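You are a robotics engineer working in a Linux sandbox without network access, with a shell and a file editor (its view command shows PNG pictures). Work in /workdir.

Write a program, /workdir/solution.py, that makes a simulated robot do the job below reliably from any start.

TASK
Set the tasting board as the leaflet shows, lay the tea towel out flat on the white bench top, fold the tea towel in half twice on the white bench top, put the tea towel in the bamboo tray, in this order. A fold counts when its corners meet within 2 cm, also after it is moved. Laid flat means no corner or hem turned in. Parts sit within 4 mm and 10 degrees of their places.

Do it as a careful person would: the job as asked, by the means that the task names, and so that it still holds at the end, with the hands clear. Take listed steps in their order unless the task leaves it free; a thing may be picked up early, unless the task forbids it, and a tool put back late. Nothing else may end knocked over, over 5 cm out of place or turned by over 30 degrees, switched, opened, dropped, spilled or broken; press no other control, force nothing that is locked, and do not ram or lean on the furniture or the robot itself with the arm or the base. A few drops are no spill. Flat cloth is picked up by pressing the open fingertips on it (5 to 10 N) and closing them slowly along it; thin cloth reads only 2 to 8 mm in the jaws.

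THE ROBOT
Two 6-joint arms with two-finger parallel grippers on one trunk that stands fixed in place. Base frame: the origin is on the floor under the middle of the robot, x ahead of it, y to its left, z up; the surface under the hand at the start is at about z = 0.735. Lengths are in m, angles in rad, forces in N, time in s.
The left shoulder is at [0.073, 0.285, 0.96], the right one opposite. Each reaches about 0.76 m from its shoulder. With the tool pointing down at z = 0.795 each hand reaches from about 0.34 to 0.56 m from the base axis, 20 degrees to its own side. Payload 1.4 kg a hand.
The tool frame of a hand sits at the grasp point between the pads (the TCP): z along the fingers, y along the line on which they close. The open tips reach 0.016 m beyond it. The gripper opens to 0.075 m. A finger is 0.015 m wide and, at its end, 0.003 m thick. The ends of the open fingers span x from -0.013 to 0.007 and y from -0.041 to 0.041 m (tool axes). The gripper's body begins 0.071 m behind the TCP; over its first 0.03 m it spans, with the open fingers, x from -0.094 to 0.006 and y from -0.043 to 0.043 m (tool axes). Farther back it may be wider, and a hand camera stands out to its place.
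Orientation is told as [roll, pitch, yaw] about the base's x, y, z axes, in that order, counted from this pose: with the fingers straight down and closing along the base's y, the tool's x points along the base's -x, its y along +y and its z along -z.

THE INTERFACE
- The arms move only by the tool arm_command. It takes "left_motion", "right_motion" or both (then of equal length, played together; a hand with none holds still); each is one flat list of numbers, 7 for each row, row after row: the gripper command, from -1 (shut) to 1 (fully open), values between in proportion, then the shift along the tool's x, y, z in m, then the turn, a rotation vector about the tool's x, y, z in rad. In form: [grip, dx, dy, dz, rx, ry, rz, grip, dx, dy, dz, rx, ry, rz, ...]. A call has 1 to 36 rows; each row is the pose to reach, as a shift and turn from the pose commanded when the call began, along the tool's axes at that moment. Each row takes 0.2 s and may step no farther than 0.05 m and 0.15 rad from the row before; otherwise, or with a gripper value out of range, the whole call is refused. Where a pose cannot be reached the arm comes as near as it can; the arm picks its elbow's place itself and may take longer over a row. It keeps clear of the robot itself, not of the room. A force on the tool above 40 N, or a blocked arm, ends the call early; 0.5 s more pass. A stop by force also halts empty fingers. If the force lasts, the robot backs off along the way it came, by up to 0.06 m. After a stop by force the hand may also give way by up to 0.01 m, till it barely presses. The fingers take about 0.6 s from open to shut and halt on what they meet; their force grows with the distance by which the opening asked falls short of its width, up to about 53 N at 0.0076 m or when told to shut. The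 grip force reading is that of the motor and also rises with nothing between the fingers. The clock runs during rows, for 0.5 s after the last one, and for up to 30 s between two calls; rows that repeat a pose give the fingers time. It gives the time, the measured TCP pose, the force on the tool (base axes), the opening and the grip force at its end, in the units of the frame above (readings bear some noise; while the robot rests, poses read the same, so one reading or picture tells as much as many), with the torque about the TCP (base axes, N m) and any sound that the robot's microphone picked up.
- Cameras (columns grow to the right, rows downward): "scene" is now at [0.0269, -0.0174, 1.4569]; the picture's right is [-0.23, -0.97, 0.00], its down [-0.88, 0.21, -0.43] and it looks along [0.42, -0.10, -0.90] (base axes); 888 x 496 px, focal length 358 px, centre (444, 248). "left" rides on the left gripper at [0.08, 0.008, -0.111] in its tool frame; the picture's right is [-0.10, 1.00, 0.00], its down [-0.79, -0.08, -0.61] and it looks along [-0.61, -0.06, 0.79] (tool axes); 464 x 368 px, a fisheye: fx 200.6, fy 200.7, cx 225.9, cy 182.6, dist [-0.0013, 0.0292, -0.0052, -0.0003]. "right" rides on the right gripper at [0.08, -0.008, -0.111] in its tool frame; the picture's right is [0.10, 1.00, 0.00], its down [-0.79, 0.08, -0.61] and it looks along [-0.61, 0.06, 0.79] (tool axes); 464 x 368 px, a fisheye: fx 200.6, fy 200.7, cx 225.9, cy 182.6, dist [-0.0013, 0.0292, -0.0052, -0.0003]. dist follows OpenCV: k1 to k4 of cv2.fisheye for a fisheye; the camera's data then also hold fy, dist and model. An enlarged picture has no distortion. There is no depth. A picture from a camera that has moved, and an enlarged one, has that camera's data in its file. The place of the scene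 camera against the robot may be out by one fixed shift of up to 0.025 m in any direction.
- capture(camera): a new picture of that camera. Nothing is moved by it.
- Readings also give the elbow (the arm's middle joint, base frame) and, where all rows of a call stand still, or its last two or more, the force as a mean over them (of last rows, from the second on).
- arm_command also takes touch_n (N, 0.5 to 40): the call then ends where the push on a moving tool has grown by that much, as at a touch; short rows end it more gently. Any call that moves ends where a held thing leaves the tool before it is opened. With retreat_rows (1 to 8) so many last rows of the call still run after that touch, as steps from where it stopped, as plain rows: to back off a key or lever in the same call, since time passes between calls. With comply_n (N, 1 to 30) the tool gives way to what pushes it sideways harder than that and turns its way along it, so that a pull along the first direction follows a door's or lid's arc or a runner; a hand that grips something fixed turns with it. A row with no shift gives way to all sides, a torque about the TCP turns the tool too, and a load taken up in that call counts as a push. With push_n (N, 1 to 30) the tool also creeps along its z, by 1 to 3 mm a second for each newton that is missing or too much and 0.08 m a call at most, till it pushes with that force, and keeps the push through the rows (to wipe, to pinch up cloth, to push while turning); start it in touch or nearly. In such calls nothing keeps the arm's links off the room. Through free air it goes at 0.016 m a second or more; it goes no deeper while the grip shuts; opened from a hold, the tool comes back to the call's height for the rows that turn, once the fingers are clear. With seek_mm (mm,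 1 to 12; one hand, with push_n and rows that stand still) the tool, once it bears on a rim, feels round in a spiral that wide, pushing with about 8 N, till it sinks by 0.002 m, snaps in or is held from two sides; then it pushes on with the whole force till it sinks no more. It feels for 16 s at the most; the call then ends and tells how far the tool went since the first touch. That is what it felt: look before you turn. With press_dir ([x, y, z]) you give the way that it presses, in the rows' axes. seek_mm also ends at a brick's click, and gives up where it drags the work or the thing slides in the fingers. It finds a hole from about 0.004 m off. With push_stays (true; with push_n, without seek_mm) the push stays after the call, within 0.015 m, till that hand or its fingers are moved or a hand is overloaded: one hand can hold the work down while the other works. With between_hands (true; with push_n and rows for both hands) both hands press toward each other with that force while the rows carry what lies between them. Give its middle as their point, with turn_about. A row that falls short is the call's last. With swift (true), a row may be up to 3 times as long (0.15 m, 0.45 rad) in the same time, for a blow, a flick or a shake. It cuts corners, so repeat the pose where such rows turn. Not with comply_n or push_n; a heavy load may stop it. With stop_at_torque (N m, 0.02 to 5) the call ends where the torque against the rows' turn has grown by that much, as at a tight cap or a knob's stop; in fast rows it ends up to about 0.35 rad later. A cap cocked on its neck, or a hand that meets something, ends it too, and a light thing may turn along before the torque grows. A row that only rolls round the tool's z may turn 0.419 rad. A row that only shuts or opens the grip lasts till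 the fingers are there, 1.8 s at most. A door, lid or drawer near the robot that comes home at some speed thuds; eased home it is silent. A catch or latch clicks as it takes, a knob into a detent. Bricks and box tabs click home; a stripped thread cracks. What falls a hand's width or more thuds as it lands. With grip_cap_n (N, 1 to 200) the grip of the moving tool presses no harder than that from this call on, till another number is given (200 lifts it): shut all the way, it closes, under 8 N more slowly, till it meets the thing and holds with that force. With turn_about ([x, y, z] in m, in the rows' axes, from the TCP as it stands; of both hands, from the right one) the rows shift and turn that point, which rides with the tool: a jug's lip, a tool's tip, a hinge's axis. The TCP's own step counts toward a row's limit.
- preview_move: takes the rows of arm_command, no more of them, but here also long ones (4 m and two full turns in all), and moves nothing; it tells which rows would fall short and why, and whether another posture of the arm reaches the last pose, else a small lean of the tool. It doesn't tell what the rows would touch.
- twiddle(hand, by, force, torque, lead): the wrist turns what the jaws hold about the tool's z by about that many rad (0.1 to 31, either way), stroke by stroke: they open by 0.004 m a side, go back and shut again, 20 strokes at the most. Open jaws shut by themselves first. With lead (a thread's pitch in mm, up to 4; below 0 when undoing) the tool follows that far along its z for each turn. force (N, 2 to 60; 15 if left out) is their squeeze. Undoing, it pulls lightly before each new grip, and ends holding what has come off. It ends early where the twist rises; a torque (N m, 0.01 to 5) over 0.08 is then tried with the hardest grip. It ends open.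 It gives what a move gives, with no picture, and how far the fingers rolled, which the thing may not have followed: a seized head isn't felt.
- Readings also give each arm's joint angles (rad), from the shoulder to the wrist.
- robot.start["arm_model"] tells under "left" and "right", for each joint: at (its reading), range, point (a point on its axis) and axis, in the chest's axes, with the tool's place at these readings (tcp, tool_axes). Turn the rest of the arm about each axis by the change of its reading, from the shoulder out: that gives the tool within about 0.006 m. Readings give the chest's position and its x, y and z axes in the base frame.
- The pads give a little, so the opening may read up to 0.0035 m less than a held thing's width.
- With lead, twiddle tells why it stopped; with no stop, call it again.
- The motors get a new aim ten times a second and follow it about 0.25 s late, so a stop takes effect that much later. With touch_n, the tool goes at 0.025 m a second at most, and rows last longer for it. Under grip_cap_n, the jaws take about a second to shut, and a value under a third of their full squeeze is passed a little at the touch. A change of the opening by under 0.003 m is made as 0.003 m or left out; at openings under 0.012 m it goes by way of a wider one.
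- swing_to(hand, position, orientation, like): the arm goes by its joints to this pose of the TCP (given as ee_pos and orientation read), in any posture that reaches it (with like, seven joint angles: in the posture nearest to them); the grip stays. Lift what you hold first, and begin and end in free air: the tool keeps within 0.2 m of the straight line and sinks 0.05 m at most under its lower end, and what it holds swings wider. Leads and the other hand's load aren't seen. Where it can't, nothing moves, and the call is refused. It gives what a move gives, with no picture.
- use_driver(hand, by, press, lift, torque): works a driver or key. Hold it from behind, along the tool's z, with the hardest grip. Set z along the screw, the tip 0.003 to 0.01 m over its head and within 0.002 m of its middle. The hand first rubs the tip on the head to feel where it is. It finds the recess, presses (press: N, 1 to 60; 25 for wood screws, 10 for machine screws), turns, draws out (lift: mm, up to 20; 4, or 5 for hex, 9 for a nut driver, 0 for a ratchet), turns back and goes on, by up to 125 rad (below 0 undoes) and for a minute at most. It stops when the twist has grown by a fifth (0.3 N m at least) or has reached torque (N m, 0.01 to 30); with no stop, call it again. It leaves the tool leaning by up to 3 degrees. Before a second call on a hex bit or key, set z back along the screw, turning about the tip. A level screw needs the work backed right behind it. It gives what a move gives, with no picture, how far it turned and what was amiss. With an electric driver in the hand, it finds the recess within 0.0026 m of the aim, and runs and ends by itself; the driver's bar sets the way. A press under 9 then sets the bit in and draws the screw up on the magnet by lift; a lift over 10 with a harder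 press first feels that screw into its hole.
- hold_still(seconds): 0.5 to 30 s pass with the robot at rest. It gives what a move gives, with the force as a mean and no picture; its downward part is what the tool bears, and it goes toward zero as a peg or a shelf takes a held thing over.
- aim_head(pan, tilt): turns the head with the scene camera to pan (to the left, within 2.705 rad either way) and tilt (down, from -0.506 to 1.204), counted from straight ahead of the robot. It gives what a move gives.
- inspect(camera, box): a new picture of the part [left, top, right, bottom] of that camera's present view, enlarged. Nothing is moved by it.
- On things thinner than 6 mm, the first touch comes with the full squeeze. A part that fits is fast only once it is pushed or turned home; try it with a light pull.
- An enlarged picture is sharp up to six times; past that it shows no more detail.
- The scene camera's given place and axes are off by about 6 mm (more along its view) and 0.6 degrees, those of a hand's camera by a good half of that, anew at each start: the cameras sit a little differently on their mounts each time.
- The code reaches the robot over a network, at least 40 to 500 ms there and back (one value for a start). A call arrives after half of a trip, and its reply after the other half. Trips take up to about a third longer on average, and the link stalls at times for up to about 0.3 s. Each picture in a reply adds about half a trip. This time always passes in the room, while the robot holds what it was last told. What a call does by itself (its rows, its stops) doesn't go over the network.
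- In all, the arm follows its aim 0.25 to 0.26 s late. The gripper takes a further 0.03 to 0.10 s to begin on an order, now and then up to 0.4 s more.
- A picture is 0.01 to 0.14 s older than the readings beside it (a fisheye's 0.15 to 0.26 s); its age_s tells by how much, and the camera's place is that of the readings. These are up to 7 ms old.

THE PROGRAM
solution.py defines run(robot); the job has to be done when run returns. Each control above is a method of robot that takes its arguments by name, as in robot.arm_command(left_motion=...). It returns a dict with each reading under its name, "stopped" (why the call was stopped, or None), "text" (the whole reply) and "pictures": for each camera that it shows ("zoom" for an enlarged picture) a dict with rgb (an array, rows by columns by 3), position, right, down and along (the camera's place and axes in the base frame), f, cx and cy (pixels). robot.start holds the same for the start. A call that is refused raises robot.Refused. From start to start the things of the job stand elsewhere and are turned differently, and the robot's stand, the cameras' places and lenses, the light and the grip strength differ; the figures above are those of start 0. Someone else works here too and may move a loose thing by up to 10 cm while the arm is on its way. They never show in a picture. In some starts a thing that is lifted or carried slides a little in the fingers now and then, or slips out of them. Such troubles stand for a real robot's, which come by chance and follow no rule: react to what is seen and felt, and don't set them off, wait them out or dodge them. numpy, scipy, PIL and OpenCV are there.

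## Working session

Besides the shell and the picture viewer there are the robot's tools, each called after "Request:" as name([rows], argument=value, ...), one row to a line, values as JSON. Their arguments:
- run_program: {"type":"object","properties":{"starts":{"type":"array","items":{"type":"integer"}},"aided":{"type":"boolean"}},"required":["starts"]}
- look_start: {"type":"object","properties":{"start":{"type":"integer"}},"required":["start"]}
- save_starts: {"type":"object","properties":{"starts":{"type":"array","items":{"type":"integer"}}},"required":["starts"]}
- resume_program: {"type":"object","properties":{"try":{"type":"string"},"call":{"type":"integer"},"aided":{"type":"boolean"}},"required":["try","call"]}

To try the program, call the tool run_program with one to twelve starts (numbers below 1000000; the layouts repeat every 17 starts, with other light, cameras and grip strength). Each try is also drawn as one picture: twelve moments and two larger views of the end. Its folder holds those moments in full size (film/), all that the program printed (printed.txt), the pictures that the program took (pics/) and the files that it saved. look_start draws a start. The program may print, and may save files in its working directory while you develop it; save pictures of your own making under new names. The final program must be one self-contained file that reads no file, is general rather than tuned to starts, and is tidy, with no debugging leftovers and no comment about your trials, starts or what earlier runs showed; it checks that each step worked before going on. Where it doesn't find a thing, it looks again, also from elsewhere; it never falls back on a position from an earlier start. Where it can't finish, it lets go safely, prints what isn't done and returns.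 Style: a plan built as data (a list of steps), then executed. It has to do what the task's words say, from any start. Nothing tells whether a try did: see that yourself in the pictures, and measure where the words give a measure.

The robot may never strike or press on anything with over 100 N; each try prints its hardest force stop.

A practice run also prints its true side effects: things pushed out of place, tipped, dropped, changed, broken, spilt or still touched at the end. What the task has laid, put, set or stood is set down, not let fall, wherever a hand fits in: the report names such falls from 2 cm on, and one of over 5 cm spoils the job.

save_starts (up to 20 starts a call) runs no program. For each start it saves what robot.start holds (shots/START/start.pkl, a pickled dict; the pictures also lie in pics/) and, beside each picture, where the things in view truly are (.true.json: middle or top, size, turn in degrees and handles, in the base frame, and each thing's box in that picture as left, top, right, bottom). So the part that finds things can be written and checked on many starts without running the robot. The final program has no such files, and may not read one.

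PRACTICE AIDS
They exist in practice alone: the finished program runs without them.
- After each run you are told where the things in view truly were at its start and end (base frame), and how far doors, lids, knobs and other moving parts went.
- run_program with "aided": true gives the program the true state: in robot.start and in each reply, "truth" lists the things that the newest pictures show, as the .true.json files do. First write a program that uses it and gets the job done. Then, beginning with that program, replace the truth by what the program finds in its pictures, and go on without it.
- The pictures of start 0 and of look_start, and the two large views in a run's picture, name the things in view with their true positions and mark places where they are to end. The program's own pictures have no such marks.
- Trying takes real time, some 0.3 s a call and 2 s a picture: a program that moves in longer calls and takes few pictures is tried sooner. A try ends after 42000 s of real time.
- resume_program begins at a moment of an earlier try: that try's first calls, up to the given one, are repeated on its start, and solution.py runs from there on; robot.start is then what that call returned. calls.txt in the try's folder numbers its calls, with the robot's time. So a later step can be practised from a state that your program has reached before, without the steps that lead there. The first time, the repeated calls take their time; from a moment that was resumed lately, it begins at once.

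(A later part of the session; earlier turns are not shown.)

```bash
cd /workdir; wc -l src/*.py; cat src/j_towel.py
```

```text
   113 src/a_base.py
   299 src/b_arm.py
   267 src/c_view.py
   106 src/d_space.py
   117 src/d_things.py
   182 src/e_find.py
   224 src/f_world.py
   285 src/g_tea.py
   166 src/h_cloth.py
   358 src/i_hands.py
   270 src/j_towel.py
   231 src/k_folds.py
    77 src/z_plan.py
  2695 total
# ---------------------------------------------------------------- laying the towel out flat

INSET = 0.011  # how far inside the towel's edge the fingertips stand
CORNER_OPENING, HEM_OPENING = 0.048, 0.043
DIP = 0.02  # how much the hand tilts so that the finger which gathers the cloth bears on it
STRIP = 0.024  # how far from the hem the outer fingers stand when the towel is taken by it
SWEEP = 0.07  # the pace at which a hanging hem meets the bench, so that it bends away behind even if it is curled
LEAST_APART = 0.16  # how far the hands keep apart while the towel hangs from them
FAR_SIDE, NEAR_SIDE = 1, 3


def look_at_towel(job, layers=1):
    view = job.survey()
    points = cloth_points(view, job.bench)
    close = job.rig.zoom("scene", view, np.concatenate([points + 0.03 * way for way in (*np.eye(3), *-np.eye(3))]))
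    dbg("TRUE", "look")
    return Cloth(close, points, BENCH_Z + 0.001 * layers)


def border_of(corners):
    return np.concatenate([np.linspace(a, b, 6, endpoint=False) for a, b in zip(corners, np.roll(corners, -1, 0))])


def choose_place(job):
    """The pose for the flat towel that has the most room round it and its corners in easy reach."""
    room, half = Room(job.blocks()), TOWEL_SIDE / 2
    rim = border_of(SQUARE * half)
    run_up = np.linspace([half + 0.07, -half], [half + 0.07, half], 6)

    def cost(place):
        border, corners = place(lifted(rim, 0.0)), place(lifted(SQUARE * half, 0.0))
        reach = norm((corners - [shoulder(hand) for hand in ("right", "right", "left", "left")])[:, :2])
        shortfalls = [0.08 - room.distance(border).min(), 0.04 - room.distance(place(lifted(run_up, 0.0))).min(),
                      0.06 + beyond_edge(job.bench, BENCH_HALF, corners).max(), 0.3 - corners[:, 0].min(),
                      reach.max() - 0.52, 0.1 * abs(place.yaw)]
        return np.maximum(shortfalls, 0) ** 2 @ [1.5, 0.5, 2, 1, 1, 1]

    return min((upright([x, y, BENCH_Z], yaw) for x in np.arange(0.36, 0.52, 0.01) for y in np.arange(-0.2, 0.4, 0.015)
                for yaw in np.arange(-4, 5) * 0.1), key=cost)


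def corner_nips(cloth, opening, point, along_edge, along_side):
    """The nips with the outer finger in a corner, from the directions of the edge to be held and of the other one."""
    outer, nips, side = cloth.inset(point, INSET), [], np.sign(cross(along_edge, along_side))
    for angle in np.arange(-1, 8) * np.pi / 12 + 0.05:
        inward = heading(bearing(along_edge) + side * angle)
        if cloth.depth_at(outer + np.outer([0.5, 1], opening * inward)).min() > 0.6 * INSET:
            nips.append(Nip(outer + opening / 2 * inward, -inward, opening, 0.9 * abs(angle - np.pi / 4), opening / 2, DIP))
    return nips


def pair_worth(cloth, a, b):
    """How likely two corners, b next along the outline from a, are the ends of one hem."""
    apart = norm(a.point - b.point)
    length = min(apart / TOWEL_SIDE, 1.0) if apart < 1.12 * TOWEL_SIDE else 0.3
    return (a.trust + 0.1) * (b.trust + 0.1) * length / (1 + min(cloth.bow(a, b) / 0.04, 1.5))


def choose_corners(job, cloth, opening, doubt):
    """Pinches at the two corners that promise to open the towel most; None if no two are in reach.

    Doubt mixes the choice up."""
    corners = [corner._replace(trust=corner.trust * math.exp(doubt * job.chance.normal())) for corner in cloth.corners()]
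    pairs = sorted(itertools.permutations(corners, 2), key=lambda pair: -pair_worth(cloth, *pair))
    best = (0.0, None)
    for a, b in pairs[:14]:
        worth = pair_worth(cloth, a, b)
        if worth < best[0]:
            break
        nips = [corner_nips(cloth, opening, a.point, a.ahead, a.back), corner_nips(cloth, opening, b.point, b.back, b.ahead)]
        for hands, edge in ((("left", "right"), a.point - b.point), (("right", "left"), b.point - a.point)):
            turn = abs(wrap(bearing(edge) - np.pi / 2))
            pinches = plan_pinches(job, dict(zip(hands, nips))) if turn < 1.75 else None
            merit = worth * np.clip(ease_of(pinches) + 0.5 - 0.25 * turn, 0.05, 1.0)
            if pinches and merit > best[0] and can_pinch(job, pinches):
                best = (merit, pinches, a.trust, b.trust)
    dbg("pair", best[0], *best[2:], *[(h, p.nip.spot.round(3).tolist(), round(tool_yaw(p.tool), 2), round(p.ease, 2)) for h, p in (best[1] or {}).items()])
    return best[1]


def bring_round(job, cloth):
    """Slides the towel to its place, and turns its most promising hem toward the robot."""
    pairs = list(itertools.permutations(cloth.corners(), 2))
    a, b = max(pairs, key=lambda pair: pair_worth(cloth, *pair)) if pairs else (None, None)
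    turn = np.clip(wrap(job.place.yaw + np.pi / 2 - bearing(a.point - b.point)), -1.4, 1.4) if pairs else 0.0
    turn += 0.3 * job.chance.normal()
    slide_towel(job, cloth, 3, [(share * turn, job.place.p[:2]) for share in (1.0, 0.8)])


def held_edge(points):
    """The middle between the hands' points, and the way from the right one to the left one."""
    return (points["left"] + points["right"]) / 2, (points["left"] - points["right"])[:2]


def side_by_side(job, middles, edge, axes):
    """Ways for the hands that hold the ends of an edge; they turn toward parallel where they would come too close."""
    room, ways = Room(job.blocks(tray_open=True)), {hand: [] for hand in SIDES}
    toe = {hand: wrap(bearing(R[:, 1]) - bearing(edge)) for hand, R in axes.items()}
    for middle in middles:
        trials = ({hand: holding_at(job, room, hand, middle + side / 2 * at(edge, 0), rot(-UP * share * toe[hand]) @ axes[hand])[1]
                   for hand, side in SIDES.items()} for share in (0.0, 0.25, 0.5, 0.75, 1.0))
        tried = []
        for poses in trials:
            tried.append((arms_gap(poses, HOLDING_BALLS), poses))
            if tried[-1][0] > 0.008:
                break
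        for hand, pose in max(tried, key=lambda trial: trial[0])[1].items():
            ways[hand].append(pose)
    return ways


def lift_by_edge(job, pinches, high, turn):
    """Lifts the held edge till its middle is at a point, turning it on the way; gives the hands' axes there."""
    middle, edge = held_edge({hand: tips_of(job.rig.pose(hand)) for hand in SIDES})
    ways = {hand: [] for hand in SIDES}
    for share, rise in ((0.05, 0.25), (0.25, 0.6), (0.6, 0.9), (1.0, 1.0)):
        spin, point = rot(UP * turn * share), middle + (high - middle) * [share, share, rise]
        apart = max(norm(edge), min(norm(edge) + 0.12 * rise, LEAST_APART))
        step = side_by_side(job, [point], spin @ at(apart * unit(edge), 0), {hand: spin @ pinches[hand].tool.R for hand in SIDES})
        ways = {hand: way + step[hand] for hand, way in ways.items()}
    haul(job, ways)
    return {hand: way[-1].R for hand, way in ways.items()}


def hang_up(job, cloth, pinches):
    """Lifts the towel by two corners and stretches it between them over its place.

    Gives the turn that this took, and how far the hands are apart."""
    rig, place = job.rig, job.place
    pinch(job, cloth, pinches, 7.0, 0.005)
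    _, edge = held_edge({hand: tips_of(rig.pose(hand)) for hand in SIDES})
    turn, high = wrap(bearing(place.R[:, 1]) - bearing(edge)), at(place.p, BENCH_Z + 1.08 * TOWEL_SIDE)
    axes, apart = lift_by_edge(job, pinches, high, turn), max(norm(edge), LEAST_APART)
    for wanted in np.arange(apart + 0.012, 1.4 * TOWEL_SIDE, 0.02):
        haul(job, side_by_side(job, [high], wanted * place.R[:, 1], axes), pace=0.01)
        apart = norm(tips_of(rig.pose("left")) - tips_of(rig.pose("right")))
        if wanted - apart > 0.012:
            break
    dbg("TRUE", "hung", apart)
    return turn, max(apart - 0.003, LEAST_APART)


def trail_down(job, pinches, turn, apart, goal, way, length):
    """Lays the hanging towel down, going this way, till the fingertips are at a goal with so much of it behind them."""
    room, end = Room(job.blocks()), goal[2] - BENCH_Z
    axes = {hand: rot(UP * turn) @ tool_axes(tool_yaw(pinches[hand].tool), 0.1) for hand in SIDES}
    for run_up in length + np.arange(0.065, 0.01, -0.01):
        steps = ((run_up, length + 0.035), (run_up - 0.1, length - 0.035), (0.45 * length + 0.01, 0.45 * length + 0.01),
                 (0.04, end + 0.015), (0.0, end))
        ways = side_by_side(job, [at(goal - back * way, BENCH_Z + rise) for back, rise in steps], apart * job.place.R[:, 1], axes)
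        if min(room.gap(poses[0], HOLDING_BALLS) for poses in ways.values()) > 0.012:
            break
    haul(job, {hand: poses[:1] for hand, poses in ways.items()}, pace=0.02)
    job.rig.grip(SIDES, 0.0, rows=5)
    dbg("TRUE", "ready", [job.rig.pose(h).R[:, 2].round(2).tolist() for h in SIDES])
    haul(job, {hand: poses[1:] for hand, poses in ways.items()}, pace=[SWEEP, 0.045, 0.035, 0.02], turn=0.25)
    dbg("TRUE", "laid")


def lay_out(job, cloth, pinches, inset):
    """Lifts the towel by two corners, so far inside them, and lays it down again with the same face up."""
    middle, edge = held_edge({hand: each.nip.spot for hand, each in pinches.items()})
    way, opening = job.place.R[:, 0] * np.sign(cross(edge, cloth.middle - middle)), pinches["left"].nip.opening
    turn, apart = hang_up(job, cloth, pinches)
    outward = np.mean([rot(UP * turn) @ at(each.nip.way, 0) for each in pinches.values()], 0)
    length = TOWEL_SIDE - inset - opening * np.clip(outward @ way, 0, 1)
    goal = job.place.p + (length - TOWEL_SIDE / 2 - 0.015) * way + (inset + 0.01) * UP
    trail_down(job, pinches, turn, apart, goal, way, length)
    smooth_out(job, SIDES, opening, 0.015 * way[:2])


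def hem_pinches(job, cloth, square):
    """Pinches at both ends of the near hem that close across it, and how far the outer fingers are from it."""
    middles, hem = middles_of(square), unit(square[3] - square[0])
    out = unit(middles[NEAR_SIDE] - middles[FAR_SIDE])
    for inset in (STRIP, STRIP + 0.014):
        spot = cloth.edge_toward(square.mean(0), out) - (inset + HEM_OPENING / 2) * out
        reach = {hand: min(norm(cloth.edge_toward(finger, side * hem) - finger)
                           for finger in spot + np.outer([-0.5, 0.5], HEM_OPENING * out)) for hand, side in SIDES.items()}
        nips = {hand: [Nip(spot + (reach[hand] - by) * side * hem, out, HEM_OPENING, 15 * (by - INSET), HEM_OPENING / 2, DIP)
                       for by in (INSET, INSET + 0.015)] for hand, side in SIDES.items()}
        pinches = checked_pinches(job, nips) if min(reach.values()) > 0.11 else None
        if pinches:
            return pinches, inset
    return None, None


def turn_over(job, cloth, pinches, inset):
    """Lifts the towel by its near hem and lays it down the other way up, so that what was tucked under lies on top."""
    way, length = job.place.R[:, 0], TOWEL_SIDE - inset - HEM_OPENING
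    near = job.place(lifted(SQUARE[[0, 3]] * TOWEL_SIDE / 2, 0.0))
    closer = np.clip(min(-0.01 - beyond_edge(job.bench, BENCH_HALF, near).max(), near[:, 0].min() - 0.255), 0, 0.06)
    goal = job.place.p + (length - TOWEL_SIDE / 2 - closer) * way + 0.009 * UP
    trail_down(job, pinches, *hang_up(job, cloth, pinches), goal, way, length)
    release(job, {hand: 0.02 * way for hand in SIDES}, 0.02)


def iron(job, cloth, gap):
    """Pins the towel with one finger, strokes outward over a curled-up corner with the other and presses it flat."""
    rig, wide, narrow = job.rig, 0.072, 0.012
    end = gap.point - (gap.size - V["beyond"]) * gap.way
    nips = [Nip(end - wide / 2 * way, way, wide, abs(angle), (wide - narrow) / 2, -V["skim"])
            for angle in (-0.3, 0.0, 0.3) for way in [heading(bearing(gap.way) + angle)]]
    pinches = max((checked_pinches(job, {hand: nips}) for hand in SIDES), key=ease_of)
    for hand, (ease, nip, tool) in (pinches or {}).items():
        start = nip._replace(spot=nip.spot - nip.slide * nip.way, opening=narrow)
        press_on(job, cloth, {hand: Pinch(ease, start, when_shut(nip, tool))}, 6.0, 0.005)
        sweep(rig, {hand: nip.slide * nip.way}, wide, 12)
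        dbg("TRUE", "stroked", job.hand_view(hand) and 0)
        now = rig.pose(hand)
        rig.move({hand: [tips_at(tips_of(now), rot(at((V["skim"] + 0.04) * across(nip.way), 0)) @ now.R)]}, turn=0.03, press=7.0)
        rig.call("hold_still", seconds=V["hold"])
        dbg("TRUE", "ironed", job.hand_view(hand) and 0)
        dbg("TRUE", "off", push_on(rig, {hand: [rig.pose(hand).shifted(0.03 * UP)]}), job.hand_view(hand) and 0)
        lift_off(job, [hand])


def lies_flat(gaps, leeway):
    """Whether none of these gaps tells of a corner or a hem that is turned in."""
    return all(gap.size < 0.011 + leeway and gap.cut < 0.009 + leeway for gap in gaps)


def spread(job):
    """Lays the towel out flat: by two corners till it is open, then by a hem, over and back, till nothing is turned in."""
    job.survey()
    for hand in SIDES:
        tune(job, hand)
    job.folds, last = [], None
    for attempt in range(20):
        cloth = look_at_towel(job)
        job.place, pinches, action = choose_place(job), None, lay_out if last is turn_over else turn_over
        if cloth.area > (0.65 if last is turn_over else 0.8) * TOWEL_SIDE ** 2:
            square = cloth.square(job.place.yaw, FAR_SIDE if last is turn_over else None)
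            gaps = cloth.gaps(square)
            dbg("GAPS", last and last.__name__, *[f"{g.size * 1e3:.0f}/{g.cut * 1e3:.0f}" for g in gaps], cloth.area / TOWEL_SIDE ** 2)
            if lies_flat(gaps, min(0.0003 * attempt, 0.003)):
                return
            if max(gap.size for gap in gaps) < (0.1 if last is turn_over else 0.06):
                pinches, inset = hem_pinches(job, cloth, square)
        if not pinches:
            action, pinches, inset = lay_out, choose_corners(job, cloth, V["openings"][attempt % 2], 0.1 * min(attempt, 4)), INSET
        dbg("LAY", action.__name__, inset if pinches else "bring round")
        if pinches:
            action(job, cloth, pinches, inset)
        else:
            bring_round(job, cloth)
        last = action
    raise Trouble("the towel doesn't come out flat")


def put_cloth_down(job, hands):
    """Lowers whatever these hands still hold of the towel onto the bench, and lets it go."""
    rig = job.rig
    holding = [hand for hand in hands if rig.width(hand) > 0.35 * LAYER and rig.pose(hand).p[2] > BENCH_Z + 0.05]
    if len(holding) == 1:
        empty = OTHER[holding[0]]
        rig.grip([empty], 0.036)
        job.park([empty])
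    if holding:
        tips = {hand: tips_of(rig.pose(hand)) for hand in holding}
        middle = sum(tips.values()) / len(tips)
        over = at(job.place.p + 0.05 * job.place.R[:, 0], max(middle[2], BENCH_Z + 0.1))
        down = at(job.place.p - 0.07 * job.place.R[:, 0], BENCH_Z + 0.02)
        points = {hand: [p + at(tip - middle, 0) for p in (over, (over + down) / 2, down)] for hand, tip in tips.items()}
        push_on(rig, along(job, points, {hand: tool_axes(tool_yaw(rig.pose(hand)), 0.1) for hand in holding}))
    holding = holding or hands
    if all(hand in job.outer and rig.pose(hand).p[2] < BENCH_Z + 0.06 for hand in holding):
        smooth_out(job, holding, HEM_OPENING, np.zeros(2))
    else:
        release(job, {hand: np.zeros(2) for hand in holding}, 0.036)
```

```bash
cd /workdir; cat src/i_hands.py
```

```text
# ---------------------------------------------------------------- holding cloth

LAYER = 0.0018  # what a pinched layer reads in the jaws
BACK = 0.006  # how far a pinch goes back inward as it is set down
SLIP = 1.15  # how much farther the fingers turn than the towel that they press on
LOWEST_VIEW = 0.055  # a camera nearer to the bench than this sees the towel too nearly edge-on
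HOLDING_BALLS = hand_balls(0.02)

# A place to pinch: the spot between the open fingertips, the way from the inner finger to the outer one, the opening,
# what a turn from the best way costs, how much farther inward the hand stands when it is shut, the angle by which the
# outer finger is the lower one, and the opening at which the fingers stop pressing.
Nip = namedtuple("Nip", "spot way opening cost slide dip gathered", defaults=(0.0, 0.0, 0.0, 0.0))
Pinch = namedtuple("Pinch", "ease nip tool")


def tips_at(point, R):
    """The tool's pose with the lowest edge of its fingertips at a point."""
    return Pose(np.asarray(point, float) - tips_of(Pose(np.zeros(3), R)), R)


def tips_of(pose):
    return pose([0.0065 * np.clip(-4 * pose.R[2, 0], -1, 1), 0, TIP])


def when_shut(nip, tool):
    return tool.shifted(at(-nip.slide * nip.way, 0))


def pinch_options(job, room, hand, nips):
    """The ways for a hand to pinch at one of these nips, the best first."""
    balls, options = hand_balls(nips[0].opening), []
    for nip, half, lean in itertools.product(nips, (0, np.pi), (*LEANS, 0.72, 0.8)):
        yaw = wrap(bearing(nip.way) + np.pi / 2 + half)
        tool = tips_at(at(nip.spot, BENCH_Z + 0.001), rot(at(nip.dip * across(nip.way), 0)) @ tool_axes(yaw, lean))
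        reach = min(job.rig.slack(hand, tool), job.rig.slack(hand, when_shut(nip, tool)) if nip.slide else np.inf)
        reach = min(reach, job.rig.slack(hand, tool.shifted(0.05 * UP)) + 0.15) / 0.6 if reach > 0 else 0.0
        clear = room.gap(tool, balls) / 0.012 if reach > 0 else 0.0
        if clear > 0.1:
            cost = 0.4 * lean ** 2 + nip.cost + 0.12 * abs(wrap(yaw - facing_out(hand, nip.spot)))
            cost += sum(0.3 for who, tried in job.failed
                        if who == hand and norm(tried.p - tool.p) < 0.015 and norm(rotvec(tried.R.T @ tool.R)) < 0.2)
            options.append(Pinch(min(reach, clear, 1.0) - cost, nip, tool))
    return sorted(options, key=lambda option: -option.ease)


def plan_pinches(job, nips, tray_open=False):
    """The best pinches among these nips (by hand) that leave the arms room for each other; None if there are none."""
    if not all(nips.values()):
        return None
    room, balls = Room(job.blocks(tray_open=tray_open)), hand_balls(0.05)
    options = [pinch_options(job, room, hand, each)[:24] for hand, each in nips.items()]
    best = (-np.inf, None)
    for choice in sorted(itertools.product(*options), key=lambda pinches: -sum(each.ease for each in pinches)):
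        ease, pinches = sum(each.ease for each in choice), dict(zip(nips, choice))
        if ease <= best[0]:
            break
        gap = 1.0 if len(choice) == 1 else min(
            arms_gap({hand: each.tool for hand, each in pinches.items()}, balls),
            arms_gap({hand: when_shut(each.nip, each.tool) for hand, each in pinches.items()}, HOLDING_BALLS))
        if gap > 0.004:
            best = max(best, (ease - 30 * max(0.03 - gap, 0), pinches), key=lambda option: option[0])
    return best[1]


def ease_of(pinches):
    return min(each.ease for each in pinches.values()) if pinches else -9.0


def can_pinch(job, pinches):
    """Whether the robot would bring the hands to these pinches and let them press."""
    return job.rig.can_go({hand: job.way_to(hand, each.tool) + [each.tool.shifted(by * UP) for by in (0.04, 0.0, -0.02)]
                           for hand, each in pinches.items()})


def checked_pinches(job, nips):
    """The best pinches among these nips that the robot would make; None if there are none."""
    for _ in range(4):
        pinches = plan_pinches(job, nips)
        if not pinches or can_pinch(job, pinches):
            return pinches
        alone = [hand for hand, each in pinches.items() if not can_pinch(job, {hand: each})]
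        job.failed += [(hand, pinches[hand].tool) for hand in alone or pinches]
    return None


def easiest_pinch(job, nips):
    """The best pinch among these nips for either hand, with the other one out of the way; None if there is none."""
    hands = sorted(SIDES, key=lambda hand: -ease_of(plan_pinches(job, {hand: nips})))
    for hand in hands:
        job.park([OTHER[hand]])
        pinches = checked_pinches(job, {hand: nips})
        if pinches:
            return pinches
    return None


def camera_height(tool):
    return tool([0.08, 0, -0.111])[2] - BENCH_Z


def lies_low(job, cloth):
    """Whether the towel is folded or nearly spread out, and not in a heap."""
    return bool(job.folds) or cloth.area > 0.7 * TOWEL_SIDE ** 2


def sight_cloth(job, hand, cloth, spot, shift):
    """Sets a hand right by the towel's outline round a spot, as both cameras see it; a flat towel also tells its tilt."""
    if camera_height(job.rig.pose(hand)) < LOWEST_VIEW:
        return
    reach, tilt = (0.32, 0.01) if lies_low(job, cloth) else (0.08, 0.004)
    view, edge, known = job.hand_view(hand), cloth.edge_near(spot, reach), upright(at(spot, cloth.chart.z))
    hidden = job.finger_mask(hand, view) + opened((view.light < 0.3) & ~is_cloth(view), 2)
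    fit = fit_pose([view], lambda eye, _: [edge], known, [*shift, tilt, tilt, 0.015], [0.014, 0.009, 0.005, 0.003],
                   [hidden], near=0.002)
    dbg("cloth seen", hand, (fit.pose.p - known.p) * 1e3, np.degrees(rotvec(fit.pose.R)), fit.share)
    if fit.share > 0.45:
        job.rig.register(hand, [view], fit.pose, known)


def find_fingertip(view, cloud):
    """How far a finger, given as points round it, stands from there in a picture from above, and how well it shows."""
    tip = cloud[:4].mean(0)
    chart = Chart(tip, 0.04, 0.0005, tip[2])
    finger, away = chart.draw(view, view.covered([cloud], 0)) > 0.5, norm(chart.points - tip)
    inside, around = finger & (away < 0.016), ~finger & (away < 0.016)
    dark = chart.draw(view, (view.teal < 0.78 * np.percentile(view.teal, 90)) & (view.light < 0.6))
    score = cv2.filter2D(dark, -1, inside / inside.sum() - around / around.sum()) * (away < 0.02)
    _, best, _, cell = cv2.minMaxLoc(score)
    return at(chart.place(cell) - tip[:2], 0), best


def sight_tips(job, hand):
    """Sets a hand right by its nearer fingertip as the scene camera sees it; False if that doesn't show."""
    rig = job.rig
    clouds = [rig.pose(hand)(cloud) for cloud in finger_clouds(rig.width(hand) - 0.002)]  # the rim mirrors the towel
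    cloud = min(clouds, key=lambda each: norm(each[0] - job.scene.pose.p))
    shift, score = find_fingertip(rig.zoom("scene", job.scene, cloud[0] + 0.06 * np.concatenate([np.eye(3), -np.eye(3)])), cloud)
    dbg("tip seen", hand, shift * 1e3, score)
    if score > 0.7:
        rig.offset[hand] = rig.offset[hand] + shift
    return score > 0.7


def sight_close(job, hand, cloth, spot, height_slack):
    """Sets a hand right that is close over the towel."""
    if not (lies_low(job, cloth) and sight_tips(job, hand)):
        sight_cloth(job, hand, cloth, spot, [0.005, 0.005, height_slack])


def tune(job, hand):
    """Has a hand look at the tray or the board, unless it has been set right by one of them."""
    if hand in job.sighted:
        return
    slab = min((slab for slab in (job.tray, job.board) if slab), key=lambda s: norm((s.p - shoulder(hand))[:2]))
    yaw = facing_out(hand, slab.p)
    pose = Pose(at(slab.p[:2] - 0.06 * heading(yaw), 0.87), tool_axes(yaw, 0.1))
    job.come_to({hand: drawn_in(job.rig, hand, pose, 0.4)}, 0.05)
    view = job.hand_view(hand)
    if slab is job.tray:
        job.sight_tray(hand, view)
    else:
        job.sight_board(hand, view, job.on_board())


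def push_on(rig, ways, **options):
    """Moves hands through poses, going on where the robot stops because cloth has left the fingers."""
    for _ in range(4):
        try:
            return rig.move(ways, **options)
        except Stopped as stop:
            if "left the" not in str(stop):
                raise
        hand, way = next(iter(ways.items()))
        passed = np.argmin([norm(pose.p - rig.pose(hand).p) for pose in way])
        ways = {hand: way[min(passed + 1, len(way) - 1):] for hand, way in ways.items()}
        options["pace"] = np.min(options.get("pace", 0.03))
    raise Trouble("the cloth keeps catching on the fingers")


def sweep(rig, shifts, opening, rows):
    """Opens or shuts fingers that press on the cloth while the hands shift along it."""
    starts, done = {hand: (rig.reading(hand), rig.lead(hand), rig.opening[hand]) for hand in shifts}, 0
    for _ in range(4):
        try:
            return rig.play(rig.spaced({
                hand: [(rig.ahead(hand, pose.shifted(share * at(shifts[hand], 0)), lead), width + share * (opening - width))
                       for share in np.arange(done + 1, rows + 1) / rows] for hand, (pose, lead, width) in starts.items()}))
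        except Stopped as stop:
            if "left the" not in str(stop):
                raise
        share = min((rig.width(hand) - width) / (opening - width or 1.0) for hand, (_, _, width) in starts.items())
        done = int(np.clip(share * rows, done, rows - 1))
    raise Trouble("the cloth keeps catching on the fingers")


def press_on(job, cloth, pinches, force, within, layers=1):
    """Sets the fingertips down on the towel by eye, within so much of their spots, and presses."""
    rig = job.rig
    opening = max(each.nip.opening for each in pinches.values())
    job.come_to({hand: drawn_in(rig, hand, each.tool.shifted(max(0.035, 0.095 - camera_height(each.tool)) * UP), 0.05)
                 for hand, each in pinches.items()}, opening)
    for hand, each in pinches.items():
        if each.nip.opening < opening:
            rig.grip([hand], each.nip.opening)
        sight_cloth(job, hand, cloth, each.nip.spot, [0.007, 0.007, 0.003])
    push_on(rig, {hand: [each.tool.shifted(0.018 * UP)] for hand, each in pinches.items()}, pace=0.012)
    for hand, each in pinches.items():
        spot, tool, bias = each.nip.spot, each.tool.shifted(0.001 * (layers - 1) * UP), np.zeros(3)
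        for more in (2, 1, 0):
            for _ in range(4):
                rig.settle(hand, tool.shifted(bias + (0.006 + 0.002 * layers) * UP))
                sight_close(job, hand, cloth, spot, 0.002)
                dbg("hover", hand, (rig.pose(hand).p - tool.p - bias) * 1e3)
                if norm((rig.pose(hand).p - tool.p - bias)[:2]) < within:
                    break
            rig.settle(hand, rig.pose(hand).at_height(tool.p[2]), sink=True, press=force)
            sunk = tool.p[2] - rig.pose(hand).p[2]
            if rig.state[hand + "_contact_force"][2] > 4:
                rig.offset[hand] = rig.offset[hand] + sunk * UP
            sight_close(job, hand, cloth, spot, 0.0005)
            miss = at(rig.pose(hand).p - tool.p, 0)
            dbg("pressed", hand, sunk * 1e3, (rig.pose(hand).p - tool.p) * 1e3, rig.state[hand + "_contact_force"])
            if not more or abs(miss[:2] @ each.nip.way) < 1.2 * within and norm(miss) < 2 * within:
                break
            bias = bias - 0.5 * miss
            push_on(rig, {hand: [rig.pose(hand).shifted(0.008 * UP)]})
    dbg("TRUE", "pressed")


def pinch(job, cloth, pinches, force, within, layers=1):
    """Presses the open fingertips on the towel, shuts them along it and lifts them a little."""
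    rig = job.rig
    job.failed += [(hand, each.tool) for hand, each in pinches.items()]
    press_on(job, cloth, pinches, force, within, layers)
    slides = {hand: each.nip.slide * each.nip.way for hand, each in pinches.items()}
    job.outer = {hand: np.sign(each.tool.R[:2, 1] @ each.nip.way) for hand, each in pinches.items() if each.nip.slide}
    gathered = min(each.nip.gathered for each in pinches.values())
    sweep(rig, {hand: -slide for hand, slide in slides.items()}, gathered, V["rows"])
    if gathered:
        dbg("TRUE", "gathered", V["peek"] and [job.hand_view(h) and 0 for h in pinches])
        push_on(rig, {hand: [rig.pose(hand).shifted(V["rise"] * UP)] for hand in pinches}, opening=0.0, press=V["press2"])
    rig.grip(pinches, 0.0, rows=2, grip_cap_n=200)
    dbg("TRUE", "shut")
    if min(rig.width(hand) for hand in pinches) < 0.35 * LAYER:
        sweep(rig, {hand: 1.2 * slide for hand, slide in slides.items()}, min(each.nip.opening for each in pinches.values()), 8)
        lift_off(job, pinches)
        raise Trouble("the fingers didn't catch the towel")
    haul(job, {hand: [rig.pose(hand).shifted(0.015 * UP)] for hand in pinches}, pace=0.008)
    dbg("TRUE", "lifted")
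    del job.failed[-len(pinches):]


def haul(job, ways, **options):
    """Moves hands that hold the towel, and checks that they still do."""
    push_on(job.rig, ways, **options)
    if min(job.rig.width(hand) for hand in ways) < 0.35 * LAYER:
        raise Trouble("the fingers don't hold the towel")


HOLDING_TRIALS = sorted((abs(tilt) + 2 * abs(turn), tilt, turn)
                        for tilt in np.arange(-4, 12) * 0.12 for turn in np.arange(-5, 6) * 0.25)


def holding_at(job, room, hand, point, R, limit=np.inf):
    """The strain and the pose of a hand with its fingertips at a point and axes as like R as the arm can have them."""
    axis, best = -at(across(heading(facing_out(hand, point))), 0), (limit, None)
    for cost, tilt, turn in HOLDING_TRIALS:
        if cost >= best[0]:
            break
        pose = tips_at(point, rot(axis * tilt) @ rot(UP * turn) @ R)
        cost += 3 * max(0.5 - job.rig.slack(hand, pose), 0)
        if cost < best[0]:
            low = (pose(HOLDING_BALLS[:, :3])[:, 2] - HOLDING_BALLS[:, 3])[HOLDING_BALLS[:, 2] < -0.04].min()
            cost += 150 * (max(0.012 - room.gap(pose, HOLDING_BALLS), 0) + max(BENCH_Z + 0.014 - low, 0))
            best = min(best, (cost, pose), key=lambda option: option[0])
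    return best


def along(job, points, axes):
    """Ways (by hand) for fingertips that go through points, with axes like these."""
    room = Room(job.blocks(tray_open=True))
    return {hand: [holding_at(job, room, hand, point, axes[hand])[1] for point in points[hand]] for hand in points}


def release(job, slides, opening):
    """Opens the fingers as they slide on, and lifts them clear."""
    rig = job.rig
    push_on(rig, {hand: [rig.pose(hand).shifted(at(slide, 0))] for hand, slide in slides.items()}, opening=opening, pace=0.008)
    rig.grip(slides, opening, rows=2)
    dbg("TRUE", "opened")
    lift_off(job, slides)


def lift_off(job, hands):
    rig, job.outer = job.rig, {}
    up = {hand: job.over(hand, rig.pose(hand), rig.pose(hand).p[2] + 0.05, 0.02) for hand in hands}
    push_on(rig, {hand: [up[hand], aside] for hand, aside in job.parted(up).items()}, pace=0.015)


def smooth_out(job, hands, opening, onward):
    """Undoes the pinches: presses them on the bench and opens the fingers as they stroke outward and draw the towel on."""
    rig = job.rig
    outward = {hand: job.outer[hand] * unit(rig.pose(hand).R[:2, 1]) for hand in hands}
    down = {hand: rig.pose(hand).shifted(at(-BACK * way, BENCH_Z + 0.001 - tips_of(rig.pose(hand))[2]))
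            for hand, way in outward.items()}
    rig.move({hand: [pose] for hand, pose in down.items()}, pace=0.007, then_press=5.0)
    dbg("TRUE", "down", [job.hand_view(hand) and 0 for hand in outward])
    room, balls = Room(job.blocks(tray_open=True)), hand_balls(opening)
    shifts = {hand: np.linspace((opening / 2 + BACK + 0.004) * way + onward, 0, 12) for hand, way in outward.items()}
    sweep(rig, {hand: next((by for by in each if room.gap(rig.pose(hand).shifted(at(by, 0)), balls) > 0.004), each[-1])
                for hand, each in shifts.items()}, opening, 8)
    dbg("TRUE", "opened")
    lift_off(job, outward)


def upper_side(pose):
    """The way from the lower finger of a tilted hand to the upper one."""
    return pose.R[:, 1] * np.clip(pose.R[2, 1] / 0.2, -1, 1)


def slip_out(job, hands, steps, opening):
    """Lifts the upper finger of tilted hands off the towel and draws the lower one out from under it, by these steps."""
    rig = job.rig
    push_on(rig, {hand: [rig.pose(hand).shifted(upper_side(rig.pose(hand)) * opening / 2)] for hand in hands},
            opening=opening, pace=0.004)
    rig.grip(hands, opening, rows=3)
    dbg("TRUE", "opened")
    poses = {hand: rig.pose(hand) for hand in hands}
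    push_on(rig, along(job, {hand: tips_of(pose) + np.array(steps) for hand, pose in poses.items()},
                       {hand: pose.R for hand, pose in poses.items()}), pace=0.01)
    dbg("TRUE", "out")
    lift_off(job, hands)


def slide_towel(job, cloth, layers, moves):
    """Presses the open fingertips on the towel's middle and slides it by the easiest of these turns and goals."""
    rig, room, balls, box = job.rig, Room(job.blocks(tray_open=True)), hand_balls(FULL_OPENING), cloth.box()
    middle, long = cloth.middle, np.argmax(sides_of(box))
    if cloth.depth_at(middle) < 0.03:
        middle = cloth.inset(middle, min(0.03, 0.9 * cloth.depth.max()))
    nips = [Nip(middle, heading(bearing(box[long - 3] - box[long]) + angle), FULL_OPENING, 0.3 * abs(angle))
            for angle in np.arange(-1, 3) * np.pi / 4]
    options = []
    for hand in SIDES:
        for each, (turn, goal) in itertools.product(pinch_options(job, room, hand, nips), moves):
            way = [upright(at(middle + share * (goal - cloth.middle), 0), share * SLIP * turn) @ each.tool.shifted(at(-middle, 0))
                   for share in (0.25, 0.5, 0.75, 1.0)]
            ease = min(min(rig.slack(hand, pose) / 0.6, room.gap(pose, balls) / 0.012) for pose in way)
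            options.append((min(ease, 1.0) + each.ease if ease > 0 else -np.inf, hand, each, way, turn))
    ease, hand, each, way, turn = max(options, key=lambda option: option[0], default=[-np.inf] * 5)
    if ease == -np.inf:
        raise Trouble("the towel's middle is out of reach")
    dbg("slide", hand, ease, turn, middle, way[-1].p, tool_yaw(each.tool))
    press_on(job, cloth, {hand: each}, 7.0, 0.012, layers)
    push_on(rig, {hand: [pose.at_height(rig.pose(hand).p[2]) for pose in way]}, pace=0.01, turn=0.08, press=7.0)
    dbg("TRUE", "slid", rig.state[hand + "_contact_force"])
    lift_off(job, [hand])
    job.folds = [heading(bearing(way) + turn) for way in job.folds]
```

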